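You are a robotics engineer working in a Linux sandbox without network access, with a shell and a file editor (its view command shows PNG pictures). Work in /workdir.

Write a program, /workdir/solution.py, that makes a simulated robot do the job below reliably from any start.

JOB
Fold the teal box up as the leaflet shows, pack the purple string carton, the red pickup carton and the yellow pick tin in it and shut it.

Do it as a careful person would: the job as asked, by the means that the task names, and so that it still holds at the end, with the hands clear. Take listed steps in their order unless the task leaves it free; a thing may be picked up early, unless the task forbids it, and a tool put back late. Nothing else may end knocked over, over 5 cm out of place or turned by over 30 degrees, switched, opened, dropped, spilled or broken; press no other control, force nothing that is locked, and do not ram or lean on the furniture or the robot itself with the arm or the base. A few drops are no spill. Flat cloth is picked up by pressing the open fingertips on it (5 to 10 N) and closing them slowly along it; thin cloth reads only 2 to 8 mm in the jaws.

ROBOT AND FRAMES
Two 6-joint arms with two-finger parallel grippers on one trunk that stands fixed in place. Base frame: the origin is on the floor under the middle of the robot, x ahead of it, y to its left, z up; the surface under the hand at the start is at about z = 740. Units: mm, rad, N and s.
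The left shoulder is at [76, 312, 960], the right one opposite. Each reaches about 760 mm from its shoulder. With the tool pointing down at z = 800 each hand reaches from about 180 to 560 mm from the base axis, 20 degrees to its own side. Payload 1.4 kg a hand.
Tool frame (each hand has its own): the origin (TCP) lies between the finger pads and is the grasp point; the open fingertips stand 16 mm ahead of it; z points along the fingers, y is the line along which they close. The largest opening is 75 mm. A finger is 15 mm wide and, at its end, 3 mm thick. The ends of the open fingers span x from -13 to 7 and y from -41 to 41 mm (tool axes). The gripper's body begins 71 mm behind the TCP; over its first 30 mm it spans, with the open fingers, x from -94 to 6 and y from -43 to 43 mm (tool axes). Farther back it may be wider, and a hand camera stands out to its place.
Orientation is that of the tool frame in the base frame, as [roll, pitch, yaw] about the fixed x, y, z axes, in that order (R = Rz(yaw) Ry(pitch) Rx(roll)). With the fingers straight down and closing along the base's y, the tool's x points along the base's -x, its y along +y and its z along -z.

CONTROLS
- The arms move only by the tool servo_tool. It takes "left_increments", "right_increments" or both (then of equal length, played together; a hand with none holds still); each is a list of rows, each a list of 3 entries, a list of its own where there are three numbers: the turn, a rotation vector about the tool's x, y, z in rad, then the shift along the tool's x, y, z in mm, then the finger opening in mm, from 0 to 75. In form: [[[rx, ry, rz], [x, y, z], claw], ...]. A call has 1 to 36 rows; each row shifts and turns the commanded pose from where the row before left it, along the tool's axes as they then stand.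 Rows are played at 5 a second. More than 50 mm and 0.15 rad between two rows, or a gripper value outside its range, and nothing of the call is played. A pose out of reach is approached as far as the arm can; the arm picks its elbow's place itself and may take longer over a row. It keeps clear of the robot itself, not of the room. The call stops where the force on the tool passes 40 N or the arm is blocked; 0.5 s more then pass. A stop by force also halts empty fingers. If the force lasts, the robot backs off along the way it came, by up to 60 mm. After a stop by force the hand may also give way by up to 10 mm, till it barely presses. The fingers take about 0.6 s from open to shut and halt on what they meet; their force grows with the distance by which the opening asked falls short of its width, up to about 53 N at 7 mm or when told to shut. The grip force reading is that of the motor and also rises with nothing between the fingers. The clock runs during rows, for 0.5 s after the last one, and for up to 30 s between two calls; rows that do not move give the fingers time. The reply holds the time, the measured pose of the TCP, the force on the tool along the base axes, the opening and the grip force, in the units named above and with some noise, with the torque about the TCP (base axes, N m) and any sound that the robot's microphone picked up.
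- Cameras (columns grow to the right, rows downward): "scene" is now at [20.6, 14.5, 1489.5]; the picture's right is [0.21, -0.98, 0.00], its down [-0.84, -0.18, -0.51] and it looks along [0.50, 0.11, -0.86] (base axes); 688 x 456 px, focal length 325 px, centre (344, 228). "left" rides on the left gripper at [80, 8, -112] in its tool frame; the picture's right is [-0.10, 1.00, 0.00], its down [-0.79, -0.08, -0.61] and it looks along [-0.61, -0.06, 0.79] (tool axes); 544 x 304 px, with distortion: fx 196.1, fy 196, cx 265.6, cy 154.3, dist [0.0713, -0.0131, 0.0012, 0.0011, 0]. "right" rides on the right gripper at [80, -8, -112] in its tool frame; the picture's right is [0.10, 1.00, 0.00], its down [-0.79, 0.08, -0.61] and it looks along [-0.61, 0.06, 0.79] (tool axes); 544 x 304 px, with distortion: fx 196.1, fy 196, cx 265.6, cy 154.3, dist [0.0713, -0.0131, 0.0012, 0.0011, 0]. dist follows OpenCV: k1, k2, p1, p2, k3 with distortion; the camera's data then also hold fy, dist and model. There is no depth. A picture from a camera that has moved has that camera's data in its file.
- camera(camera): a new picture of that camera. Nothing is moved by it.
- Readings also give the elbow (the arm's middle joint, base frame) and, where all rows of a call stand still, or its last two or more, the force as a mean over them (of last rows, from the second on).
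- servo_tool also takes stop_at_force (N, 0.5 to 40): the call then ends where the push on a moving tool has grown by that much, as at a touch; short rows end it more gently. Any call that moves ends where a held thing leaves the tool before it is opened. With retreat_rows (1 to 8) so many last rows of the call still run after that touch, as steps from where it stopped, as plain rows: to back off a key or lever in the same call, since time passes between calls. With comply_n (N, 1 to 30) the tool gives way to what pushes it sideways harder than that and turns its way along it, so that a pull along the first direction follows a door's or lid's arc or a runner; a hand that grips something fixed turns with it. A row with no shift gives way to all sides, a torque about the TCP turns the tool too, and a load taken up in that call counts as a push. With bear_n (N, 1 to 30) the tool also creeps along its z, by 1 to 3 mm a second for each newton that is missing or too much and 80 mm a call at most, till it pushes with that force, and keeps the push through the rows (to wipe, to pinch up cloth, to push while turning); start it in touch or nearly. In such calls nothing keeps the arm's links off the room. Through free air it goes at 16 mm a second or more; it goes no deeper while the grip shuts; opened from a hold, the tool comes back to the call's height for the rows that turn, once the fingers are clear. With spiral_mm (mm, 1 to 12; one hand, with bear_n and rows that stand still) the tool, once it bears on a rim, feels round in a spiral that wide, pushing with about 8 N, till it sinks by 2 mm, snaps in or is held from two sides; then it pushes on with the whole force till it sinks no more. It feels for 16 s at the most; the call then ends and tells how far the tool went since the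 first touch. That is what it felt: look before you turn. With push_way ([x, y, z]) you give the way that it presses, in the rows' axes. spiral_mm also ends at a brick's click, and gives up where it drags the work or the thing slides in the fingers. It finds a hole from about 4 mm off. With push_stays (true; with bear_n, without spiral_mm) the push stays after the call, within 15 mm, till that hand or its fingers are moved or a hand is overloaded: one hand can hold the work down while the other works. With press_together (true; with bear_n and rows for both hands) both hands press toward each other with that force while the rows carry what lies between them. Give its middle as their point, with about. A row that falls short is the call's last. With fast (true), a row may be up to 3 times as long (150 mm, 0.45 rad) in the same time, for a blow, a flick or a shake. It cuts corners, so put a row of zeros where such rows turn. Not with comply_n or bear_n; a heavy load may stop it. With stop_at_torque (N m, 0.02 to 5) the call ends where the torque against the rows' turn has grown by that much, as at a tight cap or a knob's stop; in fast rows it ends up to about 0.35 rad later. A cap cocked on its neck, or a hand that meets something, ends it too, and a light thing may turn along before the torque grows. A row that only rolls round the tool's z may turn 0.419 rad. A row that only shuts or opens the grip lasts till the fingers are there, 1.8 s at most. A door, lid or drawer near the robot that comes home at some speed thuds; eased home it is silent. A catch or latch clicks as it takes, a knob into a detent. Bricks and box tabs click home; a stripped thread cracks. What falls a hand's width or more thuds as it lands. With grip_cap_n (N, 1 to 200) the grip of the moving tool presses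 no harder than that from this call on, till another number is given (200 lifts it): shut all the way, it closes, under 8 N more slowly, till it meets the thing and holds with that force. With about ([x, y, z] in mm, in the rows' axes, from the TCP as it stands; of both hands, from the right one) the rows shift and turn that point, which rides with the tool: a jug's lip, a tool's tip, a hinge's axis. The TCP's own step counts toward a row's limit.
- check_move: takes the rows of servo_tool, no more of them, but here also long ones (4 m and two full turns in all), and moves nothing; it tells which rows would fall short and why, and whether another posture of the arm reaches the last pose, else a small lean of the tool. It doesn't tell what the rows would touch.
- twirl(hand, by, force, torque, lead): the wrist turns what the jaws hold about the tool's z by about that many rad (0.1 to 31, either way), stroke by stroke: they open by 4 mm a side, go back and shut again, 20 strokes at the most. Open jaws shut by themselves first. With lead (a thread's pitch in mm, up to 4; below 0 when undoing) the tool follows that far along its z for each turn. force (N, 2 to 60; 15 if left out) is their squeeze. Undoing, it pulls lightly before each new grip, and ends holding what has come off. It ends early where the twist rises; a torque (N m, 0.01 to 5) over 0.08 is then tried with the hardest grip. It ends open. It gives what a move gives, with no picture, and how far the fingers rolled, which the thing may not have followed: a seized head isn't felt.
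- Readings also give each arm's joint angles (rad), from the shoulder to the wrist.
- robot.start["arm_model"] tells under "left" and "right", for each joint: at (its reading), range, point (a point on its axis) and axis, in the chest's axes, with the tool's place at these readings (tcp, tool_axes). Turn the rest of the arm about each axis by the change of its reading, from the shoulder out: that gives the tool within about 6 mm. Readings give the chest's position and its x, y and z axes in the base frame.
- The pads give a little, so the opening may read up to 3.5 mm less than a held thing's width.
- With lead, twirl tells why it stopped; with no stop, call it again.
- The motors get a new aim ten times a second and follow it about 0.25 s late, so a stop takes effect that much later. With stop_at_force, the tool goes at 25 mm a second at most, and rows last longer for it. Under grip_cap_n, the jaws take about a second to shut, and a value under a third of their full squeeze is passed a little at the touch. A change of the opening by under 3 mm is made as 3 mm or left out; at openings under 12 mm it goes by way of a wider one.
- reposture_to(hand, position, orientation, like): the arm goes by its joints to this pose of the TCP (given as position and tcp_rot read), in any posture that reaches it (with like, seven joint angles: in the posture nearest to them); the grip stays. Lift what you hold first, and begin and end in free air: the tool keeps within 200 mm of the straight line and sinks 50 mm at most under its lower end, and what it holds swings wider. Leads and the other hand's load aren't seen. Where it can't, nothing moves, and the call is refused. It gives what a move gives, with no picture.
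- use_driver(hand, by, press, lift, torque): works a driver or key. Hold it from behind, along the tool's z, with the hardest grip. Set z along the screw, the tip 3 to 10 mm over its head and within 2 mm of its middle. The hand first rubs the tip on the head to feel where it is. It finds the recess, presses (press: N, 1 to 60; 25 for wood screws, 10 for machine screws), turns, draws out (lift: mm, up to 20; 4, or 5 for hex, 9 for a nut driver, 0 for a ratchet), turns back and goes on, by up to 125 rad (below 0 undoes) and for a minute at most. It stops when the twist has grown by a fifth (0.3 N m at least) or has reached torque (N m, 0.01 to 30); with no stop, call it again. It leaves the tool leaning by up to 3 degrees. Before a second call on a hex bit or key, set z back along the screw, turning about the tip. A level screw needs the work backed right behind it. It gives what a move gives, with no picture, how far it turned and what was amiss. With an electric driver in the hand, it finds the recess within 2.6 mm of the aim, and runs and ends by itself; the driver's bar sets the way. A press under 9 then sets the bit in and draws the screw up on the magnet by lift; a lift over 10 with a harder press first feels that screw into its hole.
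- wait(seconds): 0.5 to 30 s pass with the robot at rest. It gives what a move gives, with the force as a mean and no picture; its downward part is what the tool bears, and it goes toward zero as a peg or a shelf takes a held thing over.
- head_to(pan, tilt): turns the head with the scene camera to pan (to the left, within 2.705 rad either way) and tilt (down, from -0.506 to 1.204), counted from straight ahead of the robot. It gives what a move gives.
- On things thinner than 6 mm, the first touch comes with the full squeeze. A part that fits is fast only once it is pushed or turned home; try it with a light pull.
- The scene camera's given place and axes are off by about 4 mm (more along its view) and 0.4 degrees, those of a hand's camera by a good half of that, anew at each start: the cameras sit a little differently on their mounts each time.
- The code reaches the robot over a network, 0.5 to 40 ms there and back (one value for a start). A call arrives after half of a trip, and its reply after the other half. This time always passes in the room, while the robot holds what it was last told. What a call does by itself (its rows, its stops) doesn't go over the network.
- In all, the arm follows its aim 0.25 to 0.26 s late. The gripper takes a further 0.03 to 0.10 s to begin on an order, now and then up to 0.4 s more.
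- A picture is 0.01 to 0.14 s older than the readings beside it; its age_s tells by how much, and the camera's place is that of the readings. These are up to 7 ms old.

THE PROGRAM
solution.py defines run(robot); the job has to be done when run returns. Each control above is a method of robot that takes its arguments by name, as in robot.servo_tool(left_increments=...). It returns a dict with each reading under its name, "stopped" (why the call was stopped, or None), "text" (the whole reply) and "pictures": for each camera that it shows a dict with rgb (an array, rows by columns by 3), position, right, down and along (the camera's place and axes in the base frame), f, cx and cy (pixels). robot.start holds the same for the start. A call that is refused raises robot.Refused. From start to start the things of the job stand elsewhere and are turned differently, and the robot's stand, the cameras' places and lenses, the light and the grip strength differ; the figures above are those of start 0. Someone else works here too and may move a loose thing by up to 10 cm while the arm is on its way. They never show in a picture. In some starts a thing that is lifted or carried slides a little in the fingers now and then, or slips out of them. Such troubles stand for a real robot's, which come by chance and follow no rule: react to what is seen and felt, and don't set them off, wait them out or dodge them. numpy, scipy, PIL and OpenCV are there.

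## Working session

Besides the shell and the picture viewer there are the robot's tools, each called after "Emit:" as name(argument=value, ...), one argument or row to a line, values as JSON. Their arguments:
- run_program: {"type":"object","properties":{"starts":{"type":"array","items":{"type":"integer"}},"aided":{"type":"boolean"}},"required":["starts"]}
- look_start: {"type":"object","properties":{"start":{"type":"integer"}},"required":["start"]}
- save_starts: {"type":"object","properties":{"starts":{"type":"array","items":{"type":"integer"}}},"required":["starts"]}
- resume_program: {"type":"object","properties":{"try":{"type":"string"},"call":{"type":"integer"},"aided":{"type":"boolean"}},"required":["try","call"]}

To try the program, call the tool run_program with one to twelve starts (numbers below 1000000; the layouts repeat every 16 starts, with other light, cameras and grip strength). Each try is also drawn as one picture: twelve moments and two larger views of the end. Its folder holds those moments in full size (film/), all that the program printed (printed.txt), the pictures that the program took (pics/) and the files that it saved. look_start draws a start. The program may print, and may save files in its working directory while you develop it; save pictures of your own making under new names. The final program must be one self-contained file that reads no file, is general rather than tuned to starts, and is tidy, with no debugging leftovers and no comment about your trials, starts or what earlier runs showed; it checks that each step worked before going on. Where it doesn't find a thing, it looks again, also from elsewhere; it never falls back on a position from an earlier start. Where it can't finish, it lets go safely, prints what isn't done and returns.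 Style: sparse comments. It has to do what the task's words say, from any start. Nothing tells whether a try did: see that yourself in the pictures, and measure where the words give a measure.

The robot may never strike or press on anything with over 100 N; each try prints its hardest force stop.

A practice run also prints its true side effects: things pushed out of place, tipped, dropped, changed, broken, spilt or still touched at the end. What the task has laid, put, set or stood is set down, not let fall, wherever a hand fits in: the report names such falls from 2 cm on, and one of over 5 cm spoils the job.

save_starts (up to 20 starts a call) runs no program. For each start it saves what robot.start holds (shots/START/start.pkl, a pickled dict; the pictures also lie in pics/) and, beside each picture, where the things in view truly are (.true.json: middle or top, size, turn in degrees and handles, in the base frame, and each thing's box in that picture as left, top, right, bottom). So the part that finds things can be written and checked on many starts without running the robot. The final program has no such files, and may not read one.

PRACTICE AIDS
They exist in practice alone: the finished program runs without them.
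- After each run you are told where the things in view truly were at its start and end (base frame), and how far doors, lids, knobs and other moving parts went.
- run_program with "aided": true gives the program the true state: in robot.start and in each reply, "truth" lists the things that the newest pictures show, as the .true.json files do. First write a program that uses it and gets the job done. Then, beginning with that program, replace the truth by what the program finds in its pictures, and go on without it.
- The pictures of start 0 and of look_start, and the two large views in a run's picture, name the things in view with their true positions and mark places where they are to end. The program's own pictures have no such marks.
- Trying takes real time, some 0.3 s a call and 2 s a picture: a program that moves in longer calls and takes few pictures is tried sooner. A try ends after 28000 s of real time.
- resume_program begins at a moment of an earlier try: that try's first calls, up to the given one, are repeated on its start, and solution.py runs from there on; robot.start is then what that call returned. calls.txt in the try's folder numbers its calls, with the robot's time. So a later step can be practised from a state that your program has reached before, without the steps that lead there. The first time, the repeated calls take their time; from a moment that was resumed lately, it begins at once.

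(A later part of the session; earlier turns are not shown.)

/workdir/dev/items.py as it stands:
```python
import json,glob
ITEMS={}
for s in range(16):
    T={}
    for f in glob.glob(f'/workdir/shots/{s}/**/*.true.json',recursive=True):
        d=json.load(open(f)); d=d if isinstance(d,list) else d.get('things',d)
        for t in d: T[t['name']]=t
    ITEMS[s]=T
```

```bash
cd /workdir; for s in 3 54; do awk '/STEP 14/,/GAVE/' runs/083_start$s/log.txt | grep -E "STEP|SETB|look|heard|lock_front|seat_tabs|blocked" | cut -c1-250 | head -40; done
```

```text
STEP 14 fold the front wall | call 165 clock 443.7 real 976
  SETBACK Setback('injected at 17') ['fold_front_wall', 'bear'] T[[ 384. -237.  741.] 0 tilt 0] fs=90 ns=90 ffe=90 nfe=90 fbe=87 nbe=87 fw=90 wt=70 iw=110
  look #51 515s trust 0.82 [ 383.2 -233.3   -1.4] roll -0 fw=90 | T[[ 382. -238.  741.] -1 tilt 0] fs=90 ns=90 ffe=90 nfe=90 fbe=70 nbe=87 fw=90 wt=77 iw=102
      ! ['heard: click, click']
  SETBACK Setback('the left hand has missed the card') ['fold_front_wall', 'check_grip', 'require'] T[[ 382. -236.  741.] -1 tilt 0] fs=90 ns=90 ffe=90 nfe=90 fbe=71 nbe=87 fw=90 wt=82 iw=97
  look #52 565s trust 0.77 [ 382.2 -192.5   -4.3] roll -0 fw=90 | T[[ 381. -197.  742.] -4 tilt 0] fs=90 ns=90 ffe=90 nfe=90 fbe=71 nbe=86 fw=90 wt=82 iw=97
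  SETBACK Setback('the left hand has missed the card') ['fold_front_wall', 'check_grip', 'require'] T[[ 381. -196.  741.] -4 tilt 0] fs=90 ns=90 ffe=90 nfe=90 fbe=71 nbe=86 fw=90 wt=83 iw=96
  look #53 616s trust 0.82 [ 385.5 -153.2   -6.9] roll -0 fw=90 | T[[ 384. -158.  742.] -6 tilt 0] fs=90 ns=90 ffe=90 nfe=90 fbe=71 nbe=86 fw=90 wt=83 iw=96
  SETBACK Setback('the left hand has missed the card') ['fold_front_wall', 'check_grip', 'require'] T[[ 383. -159.  741.] -6 tilt 0] fs=90 ns=90 ffe=91 nfe=91 fbe=71 nbe=86 fw=90 wt=90 iw=89
  look #54 666s trust 0.84 [ 390.3 -120.5   -7.9] roll -0 fw=90 | T[[ 389. -125.  742.] -7 tilt 0] fs=90 ns=90 ffe=90 nfe=90 fbe=71 nbe=86 fw=90 wt=92 iw=87
  SETBACK Setback('the left hand has missed the card') ['fold_front_wall', 'check_grip', 'require'] T[[ 389. -126.  741.] -7 tilt 0] fs=90 ns=90 ffe=90 nfe=90 fbe=71 nbe=86 fw=90 wt=90 iw=89
STEP 14 fold the front wall | call 164 clock 432.0 real 942
  look #55 444s trust 0.82 [ 390.7 -232.8    9.5] roll -0  | T[[ 385. -231.  742.] 9 tilt 0] fs=87 ns=86 ffe=87 nfe=86 fbe=87 nbe=88 wt=10 iw=38
    504 seat_tabs l [-6.  87.6 19. ] err [-0.8 -0.5 -1.9] F [ 2.3 -7.  -1.5] w 24.1
    506 seat_tabs l [-7.4 88.7 17.7] err [-2.4  0.5 -3.2] F [ 0.7 -0.8  0.6] w 8.5
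      ! ['heard: click, click']
    510 seat_tabs l [-9.7 89.6  6.3] err [ 24.2 -43.8  65.9] F [ 0.5  1.  15.6] w 9.5
    512 seat_tabs l [-6.5 89.6 10.8] err [-1.6  1.3 -2.3] F [-0.4  2.5  0.3] w 9.2
    514 seat_tabs l [-6.1 89.4 10. ] err [-1.1  1.1 -3.1] F [-0.7  4.  -0.1] w 30.3
    515 seat_tabs l [-11.7  88.9  65.7] err [-1.6  0.6 -6.2] F [  3.4 -13.5  -0.5] w 30.3
  look #56 520s trust 0.86 [ 386.9 -233.9    9.7] roll -0 fw=90 | T[[ 381. -232.  742.] 10 tilt 0] fs=89 ns=89 ffe=90 nfe=90 fbe=86 nbe=87 fw=90 wt=81 iw=98
STEP 15 lock the front wall | call 207 clock 520.5 real 1176
  choose lock_front_wall worth 0.19 room 0.20
      ! ['stopped in row 27 (left hand): the arm was blocked (hand on something outside); the commanded pose is now the measured one']
    534 lock_front_wall l [-14.9  61.6  59.8] err [0. 0. 0.] F [ 1.5 -1.  -1.3] w 0.0
  SETBACK Setback('stopped in row 27 (left hand): the arm was blocked (hand on something outside); the commanded pose is now the measured one') ['lock_front_wall', 'bear', 'bear', 'go', 'go', 'play'] T[[ 381. -232.  741.] 10 tilt 0] fs=89 ns=89 ffe=9
  look #57 541s trust 0.86 [ 381.2 -217.3    9.8] roll -0  | T[[ 375. -215.  742.] 10 tilt 0] fs=89 ns=89 ffe=90 nfe=90 fbe=86 nbe=87 fw=90 wt=89 iw=90
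  choose lock_front_wall worth 0.20 room 0.20
    549 seat_tabs l [-5.5 95.6 11.4] err [-0.5  6.6 -9.5] F [0.1 0.7 0.7] w 24.1
    550 seat_tabs l [-5.6 94.3 11.9] err [-0.7  5.3 -9. ] F [ 0.9 -3.   1.3] w 8.5
    554 seat_tabs l [-7.7 95.3  4.5] err [ 21.2 -36.5  57.5] F [-0.8  0.4 17.3] w 9.2
    556 seat_tabs l [-4.9 93.5  7.3] err [ 0.1  4.7 -5.6] F [-4.5 10.3  0.6] w 9.2
    558 seat_tabs l [-5.9 92.7  8.2] err [-1.   3.9 -4.7] F [-0.1 -0.1  0.3] w 30.3
    559 seat_tabs l [-10.8  94.1  57.5] err [ -0.7   5.  -14.2] F [-2.  13.2 -0.5] w 30.3
  look #58 565s trust 0.87 [ 381.1 -214.7    9.8] roll -0  | T[[ 375. -213.  741.] 10 tilt 0] fs=89 ns=89 ffe=90 nfe=90 fbe=86 nbe=87 fw=90 wt=89 iw=90
  choose lock_front_wall worth 0.19 room 0.20
      ! ['stopped in row 27 (left hand): the arm was blocked (hand on something outside); the commanded pose is now the measured one']
    578 lock_front_wall l [-10.5  67.4  56.5] err [0. 0. 0.] F [1.1 0.  0.5] w 0.0
  SETBACK Setback('stopped in row 27 (left hand): the arm was blocked (hand on something outside); the commanded pose is now the measured one') ['lock_front_wall', 'bear', 'bear', 'go', 'go', 'play'] T[[ 375. -213.  741.] 10 tilt 0] fs=89 ns=89 ffe=9
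  look #59 585s trust 0.87 [ 376.9 -198.1    9.9] roll -0  | T[[ 371. -196.  742.] 10 tilt 0] fs=89 ns=89 ffe=90 nfe=90 fbe=86 nbe=87 fw=90 wt=90 iw=89
  choose lock_front_wall worth 0.19 room 0.19
    593 seat_tabs l [-4.8 94.1 14.8] err [ 0.1  5.2 -6.3] F [ 0.2 -0.3  0.8] w 24.1
    595 seat_tabs l [-4.8 94.1 14.4] err [ 0.1  5.2 -6.6] F [-1.   2.3  0.8] w 8.5
    598 seat_tabs l [-6.6 94.9  4.5] err [ 22.5 -36.2  53. ] F [-0.1 -0.7 18. ] w 9.2
    600 seat_tabs l [-4.  93.4  7.6] err [ 0.9  4.6 -5.5] F [-1.7  4.3  0.7] w 9.2
    602 seat_tabs l [-4.5 92.9  7.9] err [ 0.4  4.2 -5.1] F [ 1.4 -0.9  0.2] w 30.3
    603 seat_tabs l [-8.6 92.7 58.1] err [  1.4   3.6 -13.8] F [  3.7 -12.9  -1.8] w 30.3
  look #60 609s trust 0.87 [ 376.7 -195.5    9.9] roll -0  | T[[ 371. -194.  741.] 10 tilt 0] fs=89 ns=89 ffe=90 nfe=90 fbe=86 nbe=86 fw=90 wt=90 iw=89
  choose lock_front_wall worth 0.19 room 0.20
      ! ['stopped in row 28 (left hand): the arm was blocked (hand on something outside); the commanded pose is now the measured one']
    622 lock_front_wall l [-11.3  65.6  59.2] err [0. 0. 0.] F [ 1.1 -0.4  0.3] w 0.0
```

```bash
cd /workdir; awk '/STEP 23/,/GAVE/' runs/083_start4/log.txt | grep -vE "let_go|look #" | cut -c1-200 | head -90
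```

```text
STEP 23 pack the red pickup carton | call 328 clock 853.6 real 1881
  choose examine worth 0.20 room 0.20
  choose examine worth 0.20 room 0.20
  EXAMINE #84 red [-86.7 151.6   6. ] yaw 127 tilt 0 pitch 0 T [-89.7 149.1  13. ] yaw -54 tilt 0
  choose lay_ready worth 0.20 room 0.20
  choose lay_ready worth 0.20 room 0.20
    888 begin l [-84.2 150.   11.7] err [ 2.5 -1.6  2.6] F [0.2 0.2 1.6] w 66.1
    891 transfer l [-85.1 149.2  10.7] err [ 1.5 -2.4  1.6] F [ 0.6 -0.4  1.8] w 45.8
    894 transfer l [-16.5 257.2  92.8] err [-4.3 -3.6 -3.5] F [-2.4  0.4 -1.3] w 45.8
    896 transfer l [-14.5 257.6  13.7] err [-2.3 -3.2 -2.5] F [-1.3 -0.2  0.5] w 45.8
    897 transfer l [-13.2 257.9  13.9] err [-1.1 -2.9 -2.3] F [-0.2 -0.1  0.1] w 55.6
    899 transfer l [-39.9 261.3 103.7] err [-0.6 -3.1 -5.2] F [-3.7  0.5 -2.6] w 55.6
  choose is_handy worth 0.19 room 0.20
  choose drop worth 0.19 room 0.20
  choose drop worth 0.19 room 0.20
  DROP red [-10.1  30.8  -4.1]
    912 begin l [-15.4 252.8   9. ] err [ 1.4 -2.4  2. ] F [-0.3  0.1  1.4] w 68.2
    915 drop l [-16.9 253.4   7.3] err [ 0.  -1.9  0.3] F [-0.8  0.4  0.2] w 45.8
    918 drop l [-11.3  32.4  73.4] err [-1.1  1.4 -4.1] F [-3.9  3.3 -0.9] w 45.8
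    920 drop l [-9.5 31.3 75.1] err [ 0.6  0.4 -2.3] F [-0.   1.3 -0.7] w 74.9
  RECOVER
  choose examine worth 0.20 room 0.20
  choose examine worth 0.13 room 0.20
  EXAMINE #91 red [-10.   31.1  12.9] yaw -162 tilt 0 pitch 0 T [-14.   32.4  16. ] yaw 18 tilt 0
  choose lay_ready worth 0.14 room 0.20
  choose lay_ready worth 0.20 room 0.20
    962 begin l [-9.  28.3 32.3] err [ 0.8 -2.5 23.1] F [-0.7 -1.2  7.6] w 54.9
    967 transfer l [-3.1 28.4 32.2] err [ 6.3 -2.3 23. ] F [-0.8  0.4  5.2] w 0.0
  SETBACK Setback('the red pickup carton is not in the jaws') ['pack', 'pack', 'lay_ready', 'transfer', 'require'] T[[ 383. -166.  741.] -20 tilt 0] fs=89 ns=89 ffe=90 nfe=90 fbe=87 nbe=87 fw=90 wt=85
  RECOVER
  choose examine worth 0.20 room 0.20
  choose examine worth 0.12 room 0.20
  EXAMINE #96 red [-9.8 31.3 13.5] yaw 17 tilt 0 pitch -0 T [-12.2  33.7  16. ] yaw 17 tilt 0
  choose lay_ready worth 0.13 room 0.20
  choose lay_ready worth 0.16 room 0.20
    1009 begin l [-19.3  27.2  12. ] err [ 2.  -0.7  2.9] F [0.  1.4 1.4] w 66.1
    1012 transfer l [-19.1  28.5  11.2] err [2.2 0.7 2. ] F [0.2 0.2 0.5] w 45.8
    1015 transfer l [-53.  250.5  84.6] err [-4.8  2.5 -7. ] F [ 2.3 -0.6 -3.2] w 45.8
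    1017 transfer l [-51.4 249.1   8.7] err [-3.6  1.2 -2.9] F [-1.5  0.1  2.3] w 45.8
    1019 transfer l [-49.9 248.6   9.1] err [-2.1  0.6 -2.5] F [-0.1  1.1  1.8] w 55.6
    1020 transfer l [-90.3 255.8  86.2] err [-1.   0.6 -5.7] F [-1.  -0.9 -5.8] w 55.6
  choose is_handy worth 0.17 room 0.18
  CHECK pur True [  0.3 -55.9  -1.3] T [ -5.3 -52.3  13. ] yaw -1 tilt 0
  choose pack worth 0.17 room 0.18
  choose pack worth 0.17 room 0.18
    1035 begin l [-40.9 245.2   8.9] err [ 0.9 -0.1  2. ] F [1.  1.  0.7] w 68.2
    1038 transfer l [-41.7 246.    7.1] err [0.1 0.6 0.1] F [-0.  -0.2  1.2] w 45.8
    1042 transfer l [41.2 28.8 73.5] err [-0.5  2.7 -4.8] F [-4.2  4.  -1. ] w 45.8
    1044 transfer l [41.5 26.4 11.1] err [-0.4  0.4  0.9] F [-2.5  1.8  0.3] w 45.8
    1045 transfer l [41.8 26.2  7.8] err [-0.2  0.1 -2.4] F [ 3.8 -0.9 -0.4] w 55.6
    1046 transfer l [39.  27.5 71.1] err [-3.   1.3 -7.2] F [-10.9   9.   -2.1] w 55.6
  CHECK red True [46.7 26.2 -1.6] T [40.6 27.  16. ] yaw -0 tilt 0
STEP 24 pack the yellow pick tin | call 406 clock 1051.8 real 2124
  choose is_handy worth 0.09 room 0.19
  choose drop worth 0.09 room 0.19
  choose drop worth 0.09 room 0.19
  DROP yel [ -7.1  70.2 -21.7]
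    1062 begin l [169.6 279.4   8.2] err [-0.7 -1.6  1.2] F [-1.7  0.3  0.4] w 74.9
    1065 drop l [171.5 279.1   8.7] err [ 1.2 -1.9  1.7] F [ 2.3  0.1 -0.3] w 59.5
    1068 drop l [-0.6 75.3 79.4] err [ 6.4  4.8 -4.1] F [ 3.1 -0.1 -1.4] w 59.5
    1070 drop l [-2.7 72.3 79.2] err [ 4.4  1.8 -4.3] F [ 3.6 -0.7 -1.1] w 74.5
  RECOVER
  choose examine worth 0.20 room 0.20
  choose examine worth 0.12 room 0.20
  EXAMINE #107 yel [ 6.1 59.2 26.6] yaw 2 tilt 74 pitch -1 T [ 0.6 61.  33. ] yaw -88 tilt 90
  choose lay_ready worth 0.07 room 0.20
  choose lay_ready worth -0.15 room 0.20
    1108 begin l [ 6.7 56.9 23.6] err [ 0.6 -2.4  3.1] F [-2.3  1.   1.9] w 74.5
    1111 transfer l [ 6.9 56.4 21.4] err [ 0.8 -2.8  0.8] F [-2.4  0.3  1.2] w 47.2
  SETBACK Setback('the yellow pick tin is not in the jaws') ['pack', 'pack', 'lay_ready', 'transfer', 'require'] T[[ 383. -166.  741.] -20 tilt 0] fs=89 ns=89 ffe=90 nfe=90 fbe=87 nbe=87 fw=90 wt=85 i
  RECOVER
  choose examine worth 0.20 room 0.20
  choose examine worth 0.12 room 0.20
  EXAMINE #112 yel [15.1 55.8 11. ] yaw 165 tilt 0 pitch 0 T [ 3.6 61.1 33. ] yaw -89 tilt 90
  choose lay_ready worth -0.06 room 0.20
  choose drag worth 0.15 room 0.20
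    1152 begin r [  26.1 -118.8    9.2] err [ 3.9 -0.7 -0.7] F [0.6 0.7 2.5] w 0.0
    1154 drag r [  24.9 -120.4    2.7] err [16.6 12.5 19.9] F [-1.8 -0.5 17.1] w 0.0
    1166 begin l [41.4 40.6 61.2] err [ 24.7 -13.7  32.3] F [ 4.5 -3.   5. ] w 0.0
    1170 drag l [19.6 84.8 30.8] err [ 22.8 -70.4  27.5] F [  1.9 -11.4   3.8] w 0.0
    1171 drag l [  6.9 143.8  70. ] err [  1.5 -11.3  -9.7] F [-2.9  1.8 -3.3] w 0.0
    1173 drag r [  21.  -116.8   94. ] err [-1.   1.1 -6. ] F [ 1.7  0.1 -1.5] w 0.0
  choose examine worth 0.20 room 0.20
  choose examine worth 0.16 room 0.20
  EXAMINE #116 yel [-41.6  55.5  10.4] yaw 6 tilt 0 pitch -0 T [-46.9  57.5  12. ] yaw 2 tilt 180
  choose lay_ready worth -0.06 room 0.20
  choose drag worth 0.19 room 0.20
    1216 begin r [  25.8 -119.3    9. ] err [ 3.6 -1.2 -1. ] F [1.6 0.6 1.6] w 0.0
    1218 drag r [  23.7 -122.1    2.6] err [15.9 11.7 20.9] F [-1.2 -0.1 15.9] w 0.0
    1230 begin l [-39.9  54.1  30.6] err [ 1.7 -1.4  1.3] F [0.8 0.1 0.8] w 0.0
```

```bash
cd /workdir; awk '/STEP 23/,/GAVE/' runs/083_start4/log.txt | grep -vE "let_go|look #" | cut -c1-200 | tail -n +91 | grep -vE "drag r|begin r|choose examine"; sed -n 95,200p src/c.py
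```

```text
    1232 drag l [-47.2  44.6  21.1] err [12.1  2.1 14.6] F [-1.9  3.4  4.9] w 0.0
    1234 drag l [-46.   39.1  77.1] err [ 4.9  1.2 -2.3] F [ 6.3 -4.8 -1.2] w 0.0
  EXAMINE #120 yel [-44.8  48.1   9.9] yaw -175 tilt 0 pitch 0 T [-49.7  50.1  12. ] yaw 1 tilt 180
  choose lay_ready worth -0.10 room 0.20
  choose drag worth 0.19 room 0.20
    1288 begin l [-42.6  45.5  32. ] err [ 2.1 -2.5  3.2] F [-0.6  0.2  0.3] w 0.0
    1290 drag l [-47.4  40.8  22. ] err [ 8.   7.5 15. ] F [-2.7  4.3  5. ] w 0.0
    1292 drag l [-45.   29.4  74.3] err [ 4.4  0.5 -4.6] F [-4.5  3.8 -2.9] w 0.0
  EXAMINE #124 yel [-44.6  47.5   9.8] yaw 5 tilt 0 pitch -0 T [-49.6  50.   12. ] yaw 2 tilt 180
  choose lay_ready worth -0.10 room 0.20
  choose lay_ready worth 0.16 room 0.20
    1334 begin l [-40.3  44.2  27.9] err [ 4.2 -3.  18.8] F [ 2.4 -2.2  8.3] w 74.5
    1340 transfer l [-16.9  40.9  28.1] err [26.4 -5.8 19.8] F [ 2.5 -0.3  5.9] w 0.0
  SETBACK Setback('the yellow pick tin is not in the jaws') ['pack', 'pack', 'lay_ready', 'transfer', 'require'] T[[ 381. -136.  741.] -16 tilt 0] fs=89 ns=89 ffe=90 nfe=90 fbe=86 nbe=86 fw=90 wt=85 i
  RECOVER
  EXAMINE #129 yel [-44.   47.5  10. ] yaw -175 tilt 0 pitch 0 T [-49.7  50.1  12. ] yaw 2 tilt 180
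  choose lay_ready worth -0.10 room 0.20
  choose drag worth 0.19 room 0.20
    1388 begin l [-40.6  44.4  30. ] err [ 3.3 -3.   1. ] F [ 2.2 -2.6  0.3] w 0.0
    1390 drag l [-44.8  41.9  21.8] err [ 9.8  9.2 14.6] F [-2.6  5.6  5.1] w 0.0
    1391 drag l [-42.2  35.   71.7] err [ 6.5  6.9 -7.5] F [-4.4  3.8 -2.5] w 0.0
  EXAMINE #133 yel [-43.9  47.3  10.1] yaw -175 tilt 0 pitch 0 T [-49.6  50.1  12. ] yaw 2 tilt 180
  choose lay_ready worth -0.10 room 0.20
  choose drag worth 0.19 room 0.20
    1440 begin l [-39.4  44.1  31.6] err [ 4.4 -3.2  2.6] F [-3.2  2.8  0.7] w 0.0
    1442 drag l [-43.2  40.7  22. ] err [11.2  8.2 14.8] F [-2.1  4.4  5.5] w 0.0
    1444 drag l [-45.7  30.4  71.9] err [ 2.7  2.2 -7.3] F [-6.1  5.4 -1.4] w 0.0
  EXAMINE #137 yel [-43.8  47.   10.1] yaw -175 tilt 0 pitch 0 T [-49.7  49.9  12. ] yaw 2 tilt 180
  choose lay_ready worth -0.10 room 0.20
  choose drag worth 0.19 room 0.20
    1492 begin l [-41.9  44.5  28.9] err [ 1.8 -2.5 -0.1] F [-6.1  3.6  2.3] w 0.0
    1495 drag l [-45.   42.1  21.7] err [ 9.4  9.9 14.5] F [-1.9  4.2  5.1] w 0.0
    1496 drag l [-40.2  31.8  70.7] err [ 8.1  4.1 -8.4] F [ 6.  -4.  -1.5] w 0.0
  EXAMINE #141 yel [-43.6  46.7  10.1] yaw -175 tilt 0 pitch 0 T [-49.3  49.   12. ] yaw 2 tilt 180
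  choose lay_ready worth -0.09 room 0.20
  choose lay_ready worth 0.20 room 0.20
    1538 begin l [-38.2  43.4  24.5] err [ 5.1 -2.9 15.4] F [-3.8  1.7  7. ] w 69.3
    1544 transfer l [-37.4  36.6  24.2] err [ 6.1 -9.1 15.1] F [-0.8  0.7  5.5] w 0.0
  SETBACK Setback('the yellow pick tin is not in the jaws') ['pack', 'pack', 'lay_ready', 'transfer', 'require'] T[[ 381. -136.  741.] -16 tilt 0] fs=89 ns=89 ffe=90 nfe=90 fbe=86 nbe=86 fw=90 wt=85 i
  RECOVER
  EXAMINE #146 yel [-42.3  45.1   9.8] yaw 4 tilt 0 pitch -0 T [-46.9  47.7  12. ] yaw 2 tilt 180
  choose lay_ready worth -0.06 room 0.20
  choose drag worth 0.19 room 0.20
    1591 begin l [-36.9  45.1  29.6] err [5.3 0.1 0.8] F [ 1.2 -1.2  0.2] w 0.0
    1594 drag l [-42.   41.9  22.2] err [15.6  9.7 15.2] F [-0.6  3.6  4.8] w 0.0
    1595 drag l [-49.1  29.2  71. ] err [ 2.6  1.3 -7.9] F [ 0.9  0.1 -1.9] w 0.0
  EXAMINE #150 yel [-42.8  44.6  10. ] yaw -176 tilt 0 pitch 0 T [-46.9  47.7  12. ] yaw 2 tilt 180
  choose lay_ready worth -0.07 room 0.20
  choose drag worth 0.19 room 0.20
    1644 begin l [-38.   44.1  29.7] err [ 4.8 -0.4  0.7] F [ 0.  -0.4  1.9] w 0.0
    1647 drag l [-42.2  41.   22. ] err [16.   9.5 14.8] F [-1.9  4.1  4.5] w 0.0
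    1648 drag l [-44.3  33.5  69.2] err [  8.1   6.2 -10. ] F [-6.9  6.1 -1.4] w 0.0
  EXAMINE #154 yel [-43.   43.3   9.9] yaw 4 tilt 0 pitch -0 T [-47.5  46.3  12. ] yaw 2 tilt 180
  choose lay_ready worth -0.08 room 0.20
  choose lay_ready worth 0.20 room 0.20
    1691 begin l [-34.9  43.5  24. ] err [ 8.1  0.7 14.8] F [-0.2  1.3  8.2] w 69.3
    1697 transfer l [-33.9  35.5  23.9] err [ 9.  -6.8 14.8] F [-0.9  1.5  6.3] w 0.0
  SETBACK Setback('the yellow pick tin is not in the jaws') ['pack', 'pack', 'lay_ready', 'transfer', 'require'] T[[ 381. -136.  741.] -16 tilt 0] fs=89 ns=89 ffe=90 nfe=90 fbe=86 nbe=86 fw=90 wt=85 i
  RECOVER
  EXAMINE #159 yel [-42.3  42.8   9.6] yaw 5 tilt 0 pitch -0 T [-47.3  45.5  12. ] yaw 2 tilt 180
  choose lay_ready worth -0.07 room 0.20
  choose drag worth 0.19 room 0.20
    1744 begin l [-37.4  41.5  27.6] err [ 4.9 -1.4 -0.9] F [ 3.5 -2.1  0.2] w 0.0
    1746 drag l [-40.6  38.6  21.8] err [17.   8.8 15.1] F [0.1 2.7 7.2] w 0.0
    1747 drag l [-46.9  29.5  69.5] err [ 4.9  4.  -9.2] F [ 1.9 -0.6 -2.3] w 0.0
  EXAMINE #163 yel [-42.   42.6   9.6] yaw 4 tilt 0 pitch -0 T [-47.3  45.3  12. ] yaw 2 tilt 180
  choose lay_ready worth -0.06 room 0.20
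  choose drag worth 0.19 room 0.20
    1796 begin l [-36.   42.7  28.2] err [ 5.9  0.  -0.3] F [-4.   3.1  1.3] w 0.0
    1799 drag l [-40.   39.9  21.7] err [17.3 10.2 15. ] F [-2.4  4.4  5.2] w 0.0
    1800 drag l [-44.1  30.2  68. ] err [  7.3   4.8 -10.8] F [-2.2  2.6 -3.7] w 0.0
  EXAMINE #167 yel [-42.3  42.5   9.7] yaw 4 tilt 0 pitch -0 T [-47.2  45.3  12. ] yaw 2 tilt 180
  choose lay_ready worth -0.06 room 0.20
  choose lay_ready worth 0.20 room 0.20
    1842 begin l [-35.8  42.8  23.6] err [ 6.5  0.6 14.3] F [-4.5  3.8  7.7] w 69.3
    1848 transfer l [-32.   35.1  24.2] err [10.2 -6.5 15.1] F [-1.9  1.3  6. ] w 0.0
  SETBACK Setback('the yellow pick tin is not in the jaws') ['pack', 'pack', 'lay_ready', 'transfer', 'require'] T[[ 381. -136.  741.] -16 tilt 0] fs=89 ns=89 ffe=90 nfe=90 fbe=86 nbe=86 fw=90 wt=85 i
GAVE UP the yellow pick tin is not in the jaws
    if abs(R[2, 2]) > cos(12) and c[2] < TABLE + size_of(name)[2] / 2 + 11:
        return V(*c[:2], np.degrees(np.arctan2(R[1, 0], R[0, 0])))


def corners_of(name, stance):
    length, width, height, radius = ITEMS[name][0]
    a = np.radians(np.arange(0, 360, 45) + 22.5)
    ring = np.sign(np.c_[np.cos(a), np.sin(a)]) * V(length / 2 - radius, width / 2 - radius) + 1.08 * radius * np.c_[np.cos(a), np.sin(a)]
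    return np.vstack([np.c_[ring, [z] * 8] for z in (-height / 2, height / 2)]) @ stance[1].T + stance[0]


def bulk_of(name, stance):
    shares = np.array(list(product(*(np.linspace(-0.5, 0.5, n) for n in (9, 5, 3)))))
    return dots(shares * size_of(name) @ stance[1].T + stance[0])


def gap_to(name, stance, balls):
    return (distance(abs((balls[:, :3] - stance[0]) @ stance[1]) - size_of(name) / 2) - balls[:, 3]).min()


def item_colour(name, rgb):
    """About 1 on the item, and 0 or less on the things round it."""
    r, g, b = np.moveaxis(rgb + 6, -1, 0)
    if 'purple' in name:
        return (np.minimum(b, 1.4 * r) - g) / np.maximum(r, b) / 0.3
    if 'red' in name:
        return np.minimum((r - g) / r - 0.2, 0.5 - 1.2 * abs(g - b) / r) / 0.35
    return np.minimum((g - b) / g - 0.35, 2.5 * (g / r - 0.6)) / 0.3 * (r > g)


def glimpse(view, name, area):
    """Roughly where a small patch of the item's colour shows within the area, or None."""
    grid = plan_grid(area[0] - 90, area[1], area[2] - 90, area[3], 3.0, TABLE + 20)
    colour = np.nan_to_num(sample(np.clip(item_colour(name, balanced(view.rgb)) - 0.3, 0, 0.5), view.pixels(grid)))
    patch = (cv2.GaussianBlur(colour, (0, 0), 7) - 2 * cv2.GaussianBlur(colour, (0, 0), 30))[30:, 30:]
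    return grid[30:, 30:].reshape(-1, 3)[patch.argmax()] if patch.max() > 0.04 else None


def outlines(view, name, area, level, box, thresholds):
    """Patches of the item's colour, cast onto a level: their area, their ends in each of WAYS, and which ends nothing hides."""
    cell, rgb = 1.5, balanced(view.rgb)
    grid = plan_grid(*area, cell, level)
    colour = np.nan_to_num(sample(item_colour(name, rgb), view.pixels(grid)))
    others = np.max([item_colour(other, rgb) for other in ITEMS if other != name], 0)
    for threshold in thresholds:
        mask = cv2.morphologyEx((colour > threshold).astype(np.uint8), cv2.MORPH_OPEN, np.ones((2, 2)), anchor=(0, 0))
        for outline in cv2.findContours(cv2.morphologyEx(mask, cv2.MORPH_CLOSE, np.ones((7, 7))), cv2.RETR_EXTERNAL, cv2.CHAIN_APPROX_SIMPLE)[0]:
            hull = cv2.convexHull(outline)
            share = cv2.contourArea(hull) * cell ** 2 / size_of(name)[:2].prod()
            if share > 0.12:
                X = grid[hull[:, 0, 1], hull[:, 0, 0]]
                ends = X[(X @ WAYS.T).argmax(0)]
                beyond = np.vstack([ends + 3.5 * np.roll(WAYS, k, 0) for k in (-3, 0, 3)])
                free = view.shows(beyond) & (sample(others, view.pixels(beyond)) < 0.45)
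                if box is not None:
                    free &= box.first_hit(view.pose[0], beyond, 0) > 1
                yield share, ends, free.reshape(3, -1).all(0)


def overhang(view, ends, free, corners, shift):
    """How far the corners, as the view would show them, reach beyond an outline; it may end early where it is hidden."""
    beyond = (cast(view.pose[0], corners, ends[0, 2]) @ WAYS.T).max(0) + shift - (ends * WAYS).sum(1)
    return np.where(free, beyond, np.minimum(beyond, 0))


def find_item(view, name, area, floor=TABLE, box=None):
    """The place of the item if it lies flat within the area, or None."""
    found = [(2.5, None)]
    for share, ends, free in outlines(view, name, area, floor + size_of(name)[2], box, (0.25, 0.45, 0.65)):
        def misfit(x):
            return overhang(view, ends, free, corners_of(name, lying(name, x, floor)), x[3])
        for heading in (0, 45, 90, 135) if 0.5 < share < 2.2 and free.sum() >= 9 else ():
            x = least_squares(lambda x: np.r_[misfit(x), x[3]], V(*ends.mean(0)[:2], heading, 0), loss='soft_l1', ftol=1e-3).x
            found.append((abs(misfit(x)).sum() / free.sum() + 0.3 * abs(x[3]) + 0.02 * (~free).sum(), x[:3]))
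    return min(found, key=lambda f: f[0])[1]


def find_stance(views, name, middle, box):
    """The stance of an item near middle, from its outlines in two views or more, or None."""
    seen = []
    for view in views:
        due = cast(view.pose[0], middle, TABLE + 8)
        patches = [(share * np.exp(-np.linalg.norm(ends.mean(0) - due) / 40), ends, free)
                   for share, ends, free in outlines(view, name, around(due, 130), TABLE + 8, box, (0.45,)) if share < 3.5]
        if patches:
            seen.append((view, *max(patches, key=lambda patch: patch[0])[1:]))
    if len(seen) < 2:
        return None

    def stance(x, R):
        return middle + x[:3], rot(np.radians(x[3:6])) @ R

    def misfit(x, R, flat):
        corners, slips = corners_of(name, stance(x, R)), x[6:].reshape(-1, 3)
        height = corners[:, 2].min() - TABLE - CARD / 2
        beyond = [overhang(*outline, corners, WAYS[:, :2] @ slip[:2] + slip[2]) / 1.5 for outline, slip in zip(seen, slips)]
        return np.r_[np.concatenate(beyond), (slips * (0.5, 0.5, 1.5)).ravel(), height * (0.7 if height < 0 or flat else 0.3), flat * x[3:5]]
    starts = [(Rz(heading) @ tilt, 0) for heading in (0, 45, 90, 135) for tilt in (np.eye(3), Rx(45), Rx(90), Rx(-45), Ry(35), Ry(90), Ry(-35))]
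    starts += [(Rz(heading), 10) for heading in (0, 45, 90, 135)]
    fits = [(least_squares(misfit, np.zeros(6 + 3 * len(seen)), loss='soft_l1', ftol=3e-3, args=start), *start) for start in starts]
    fitted, R, _ = min(fits, key=lambda f: f[0].cost * (0.6 if f[2] else 1))
    return stance(fitted.x, R) if fitted.cost < 40 * len(seen) else None


def around(place, radius):
    return place[0] - radius, place[0] + radius, place[1] - radius, place[1] + radius
```

```bash
cd /workdir; for d in runs/08[23]_*; do echo -n "$d "; awk '/STEP 15/{on=1} on&&/lock_front_wall l/&&!p{p=1; printf "%s  ", $0} on&&/look/&&p==1{p=2; match($0,/wt=[0-9]+ iw=[0-9]+/); printf "%s", substr($0,RSTART,RLENGTH)} /END/{match($0,/wt=[0-9]+ iw=[0-9]+/); printf " end %s", substr($0,RSTART,RLENGTH)}' $d/log.txt; echo; done; grep -h "blocked" runs/*/log.txt | grep '!' | cut -c1-120 | sort | uniq -c | sort -rn | head; cat /tmp/t14.py | head -40
```

```text
runs/082_start48     568 lock_front_wall l [-13.1  67.1  47.4] err [ 20.9 -39.3  87.3] F [-2.3  2.4 14.8] w 0.0   end 
runs/082_start49     496 lock_front_wall l [-14.2  65.9  47.6] err [ 19.5 -41.3  87.6] F [-2.3  2.8 15.4] w 0.0   end 
runs/082_start51     541 lock_front_wall l [-13.2  68.3  46. ] err [ 19.  -38.9  86.4] F [ 0.4  2.5 15.6] w 0.0   end 
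runs/082_start52     540 lock_front_wall l [-47.7  69.   47.7] err [ 11.  -29.2  88.8] F [-0.2 -0.2 15.6] w 0.0   end 
runs/082_start54     504 lock_front_wall l [-11.8  67.5  49. ] err [ 22.  -41.8  82.3] F [ 0.7 -0.  14. ] w 0.0   end 
runs/082_start55     562 lock_front_wall l [-10.1  68.9  47.5] err [ 24.3 -37.2  85.3] F [ 0.6  0.6 13.6] w 0.0   end 
runs/082_start56     514 lock_front_wall l [-10.9  68.   49.2] err [ 23.6 -36.3  88.7] F [-1.7  2.  14.3] w 0.0   end 
runs/082_start58     543 lock_front_wall l [-9.5 68.3 48.5] err [ 25.5 -37.2  85.9] F [-2.   1.8 15.9] w 0.0   end 
runs/082_start60     506 lock_front_wall l [-11.9  67.   47.8] err [ 23.2 -37.6  84.3] F [-1.5  2.  15.5] w 0.0   end 
runs/082_start61     541 lock_front_wall l [-8.9 69.1 47.7] err [ 25.7 -37.   83.7] F [-1.7  2.2 15.3] w 0.0   end 
runs/082_start62     527 lock_front_wall l [-12.5  66.9  48.2] err [ 22.9 -41.2  84.5] F [-1.3  2.3 15.5] w 0.0   end 
runs/082_start63     530 lock_front_wall l [-13.4  64.5  48.5] err [ 20.  -39.2  86.3] F [-2.3  2.8 16.5] w 0.0   end 
runs/083_start3 
runs/083_start33     482 lock_front_wall l [-15.3  67.9  45.3] err [ 27.5 -52.4 108.9] F [-2.2  3.  21.8] w 0.0  wt=94 iw=85 end wt=90 iw=89
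runs/083_start39     540 lock_front_wall l [-12.8  68.5  45.4] err [ 33.1 -50.  109.2] F [-0.3  1.1 20. ] w 0.0  wt=89 iw=90 end wt=88 iw=92
runs/083_start4     535 lock_front_wall l [-46.2  68.7  46.6] err [ 19.5 -41.8 114.5] F [ 2. -2. 20.] w 0.0  wt=86 iw=93
runs/083_start45     618 lock_front_wall l [-11.6  68.6  46. ] err [ 32.5 -50.3 103.9] F [-2.2  2.8 20.1] w 0.0  wt=94 iw=85 end wt=84 iw=95
runs/083_start48 
runs/083_start49     521 lock_front_wall l [-12.5  67.8  45.5] err [ 31.7 -56.6 113.7] F [-0.7  2.  19.8] w 0.0  wt=89 iw=90 end wt=80 iw=100
runs/083_start52     561 lock_front_wall l [-51.5  68.3  45.9] err [ 13.8 -44.5 116.6] F [-1.3  1.1 21. ] w 0.0  wt=91 iw=89 end wt=84 iw=96
runs/083_start54     534 lock_front_wall l [-14.9  61.6  59.8] err [0. 0. 0.] F [ 1.5 -1.  -1.3] w 0.0  wt=89 iw=90
runs/083_start8     527 lock_front_wall l [-13.3  68.3  46.1] err [ 32.5 -54.1 115.2] F [-1.1  2.1 19.7] w 0.0  wt=90 iw=89 end wt=87 iw=92
      2       ! ['stopped in row 27 (left hand): the arm was blocked (hand on something outside); the commanded pose is now the 
      1       ! ['stopped in row 28 (left hand): the arm was blocked (hand on something outside); the commanded pose is now the 
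import sys; sys.argv=['x']; __name__='m'
exec(open('/workdir/dev/mock.py').read())
j=Mock(4); j.survey(); L=j.left; j.items={}
for place in ((425,-130,-3),(430,-114,-4),(424,-103,-3),(423,-138,-4),(445,-130,-3),(405,-160,-3)):
    b=j.box.placed(*place); out=[]
    for el,lean in ((88,21),(93,21),(93,25),(93,29)):
        home=tip(b.point(10,33,54),from_front(b,el,lean),56,-1)
        out.append([round(j.room([{L:[L.pushing(home,V(0,0,-f))]}]),2) for f in (0,7,11)]+[round(j.room([{L:[altered(home,up=60)]}]),2)])
    print(place,np.array(out).tolist())
for place in ((392,-230,0),(375,-250,0),(410,-230,-10),(380,-200,5)):
    b=j.box.placed(*place); out=[]
    for f in (16,20,24,28):
        Q=b.B@Rx(-60)@DOWN; pose=b.point(-10,84.5,57)-6*Q[:,1],Q,0
        p=L.pushing(pose,V(0,0,-f)); out.append((round(j.room([{L:[p]}]),2),round(float(p[0][2]-pose[0][2])),round(float(np.degrees(np.linalg.norm(unrot(p[1].T@Q)))))))
    print(place,out)
```

```bash
cd /workdir; grep -h -A3 "RECOVER" runs/079_*/log.txt | grep -E "look.*flap=" | grep -oE "bw=[0-9]+ lid=[0-9]+ flap=[0-9]+" | sort | uniq -c | sort -k3 | head -30; cat dev/mock.py; cat dev/sub.py
```

```text
      2 bw=13 lid=12 flap=67
      1 bw=46 lid=44 flap=79
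      1 bw=46 lid=45 flap=69
      1 bw=46 lid=46 flap=68
      1 bw=47 lid=47 flap=79
      2 bw=86 lid=80 flap=92
      1 bw=87 lid=84 flap=92
      2 bw=87 lid=87 flap=91
# dry run of all plans: python3 dev/mock.py START...
import sys,os,pickle,time,traceback; os.chdir('/tmp'); sys.path.insert(0,'/workdir/dev')
os.environ['OMP_NUM_THREADS']='1'; os.environ['OPENBLAS_NUM_THREADS']='1'
from items import ITEMS as TRUE
exec(''.join(open(f'/workdir/src/{n}.py').read() for n in 'abcde'))
np.set_printoptions(suppress=True,precision=1,linewidth=220)
EDGE={3:200,6:200,8:350,**dict.fromkeys((2,5,7,11,12,13,14),250),**dict.fromkeys((0,1,4,9,10,15),300)}
def require(c,o): pass
class R:
    class Refused(Exception): pass
    def head_to(self,**k): return None
class Mock(Job):
    def __init__(self,s):
        r=R(); r.start=pickle.load(open(f'/workdir/shots/{s}/start.pkl','rb')); super().__init__(r); self.s=s; self.clock=0; self.notes=[]
        self.T={n:V(*t['centre'][:2],t['yaw']) for n,t in TRUE[s].items() if n in ITEMS or n=='teal box'}
    def take(self,r): pass
    def wait(self,s): self.clock+=s
    def play(self,rows,despite,options):
        for arm,path in rows.items():
            *arm.aim,arm.grip=path[-1]; arm.read=tuple(arm.aim); arm.width=max(arm.grip,3)
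            if self.holding and self.holding[0]=='front wall' and arm is self.left: arm.width=8.5
            m=min(arm.joints(*p[:2])[1] for p in path); tr=min(arm.body(arm.joints(*p[:2])[0],p[2])[1] for p in path)
            if m<0.01 or tr<0: self.notes.append('%s %s margin %.2f trunk %.0f'%([f.name for f in traceback.extract_stack()][-3],arm.name,m,tr))
        self.clock+=len(path)/5+.5
        return {}
    def check_grip(self,arm,layers=1): arm.width=3 if layers==1 else 8.5
    def survey(self):
        for arm in self.arms: self.park(arm)
        b=self.T['teal box']; self.box=Box(np.zeros(3),np.eye(3)).placed(b[0],b[1],b[2]%360-180); self.near=EDGE[self.s]; self.end=self.box.cloud()[:,1].min(); self.leaflet=V(self.near+385,b[1]+240)
        self.items={n:p for n,p in self.T.items() if n in ITEMS}
    def hold_blank(self,elevation=50):
        self.holding='inner wall'; return lambda box,press=0: tip(box.point(-10,175,22),box.B@Rx(elevation-90)@DOWN)
    def calibrate(self,arm,count): pass
    def view(self,c): return None
    def look(self,*a,lifted=False,faith=0):
        self.doubts={}
        if not lifted: self.box=self.box.level()
        return [None]
    def check_in(self,name): self.packed[name]=V(*ITEMS[name][1],0); self.items.pop(name,None); return True
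    def examine(self,name):
        self.notes.append('FAIL examine'); return lying(name,self.T[name])
    def spot(self,home,*a):
        t=time.process_time(); p=super().spot(home,*a); self.notes.append('spot %s %.1fs'%(p,time.process_time()-t)); return p
    def choose(self,options,held=(),floor=-9.):
        w,p=super().choose(options,held,floor); who=[f.name for f in traceback.extract_stack()][-2]
        if who not in('spot','worth','hold_room','let_go','lock_front_wall') and p:
            r=self.room(p,held); self.notes.append('%s w%.2f r%.2f'%(who,w,r)+(' '+self.why(p,held) if r<.05 else ''))
        return w,p
    def plan_nudge(self,goal):
        way,p=super().plan_nudge(goal); self.notes[-1:]=['%s'%(way[-1].place.round(),)]; return way,p
    def why(self,plan,held):
        out=[]; now=dict(held)
        for i,move in enumerate(plan):
          for k,st in enumerate(self.stations([move],now)):
            B=[]
            for arm,pose in st.items():
                q,m=arm.joints(*arm.read_of(*pose[:2])); b,tr=arm.body(q,pose[2]); B.append(b)
                j=np.minimum(q-arm.LIMITS[:,0],arm.LIMITS[:,1]-q).argmin()+1
                out+=[(v,f'{n}:{arm.name[0]}@{i}.{k}') for n,v in ((f'J{j}',m),('trunk',tr/100),('wall',self.leaflet_gap(b)/100),('item',self.item_gap(b+V(0,0,.6*max(0,TABLE-tip_of(pose)[2]),0))/100))]
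            if len(B)==2: out+=[((np.linalg.norm(B[0][-1]-B[1][-1])-185)/100,f'wrists@{i}.{k}'),((gap(*B)-15)/100,f'arms@{i}.{k}')]
          now=st
        return min(out)[1]
    def pack(self,name):
        global find_item,bare_spot
        bare_spot=lambda *a:V(420,110,740)
        find_item=lambda *a,**k:self.T[name]
        super().pack(name)
def merit(*a): return -abs(roll_of(a[1])+18)
if __name__=='__main__':
  for s in map(int,sys.argv[1:]):
    j=Mock(s); print('=== start',s,'edge',EDGE[s],j.T['teal box'])
    for k,(what,step) in list(enumerate(j.steps()))[:int(os.environ.get('LAST',99))]:
        t=time.process_time()
        try: step()
        except Exception as e: j.notes.append('FAIL '+repr(e)+str([(f.name,f.lineno) for f in traceback.extract_tb(e.__traceback__)][1:]))
        if j.notes: print(k,what[:22],'| %.0fs cpu %.0f |'%(j.clock,time.process_time()-t),j.box.place.round(),'; '.join(j.notes),flush=True)
        j.notes=[]
def sub(f,*pairs):
    f='/workdir/'+(f if '/' in f else 'src/'+f+'.py'); s=open(f).read()
    for a,b in zip(pairs[::2],pairs[1::2]):
        assert s.count(a)==1,(f,a,s.count(a)); s=s.replace(a,b)
    open(f,'w').write(s)
def cut(f,a,b,new):
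    f='/workdir/src/'+f+'.py'; s=open(f).read(); i=s.index(a); j=s.index(b,i); open(f,'w').write(s[:i]+new+s[j:])
```

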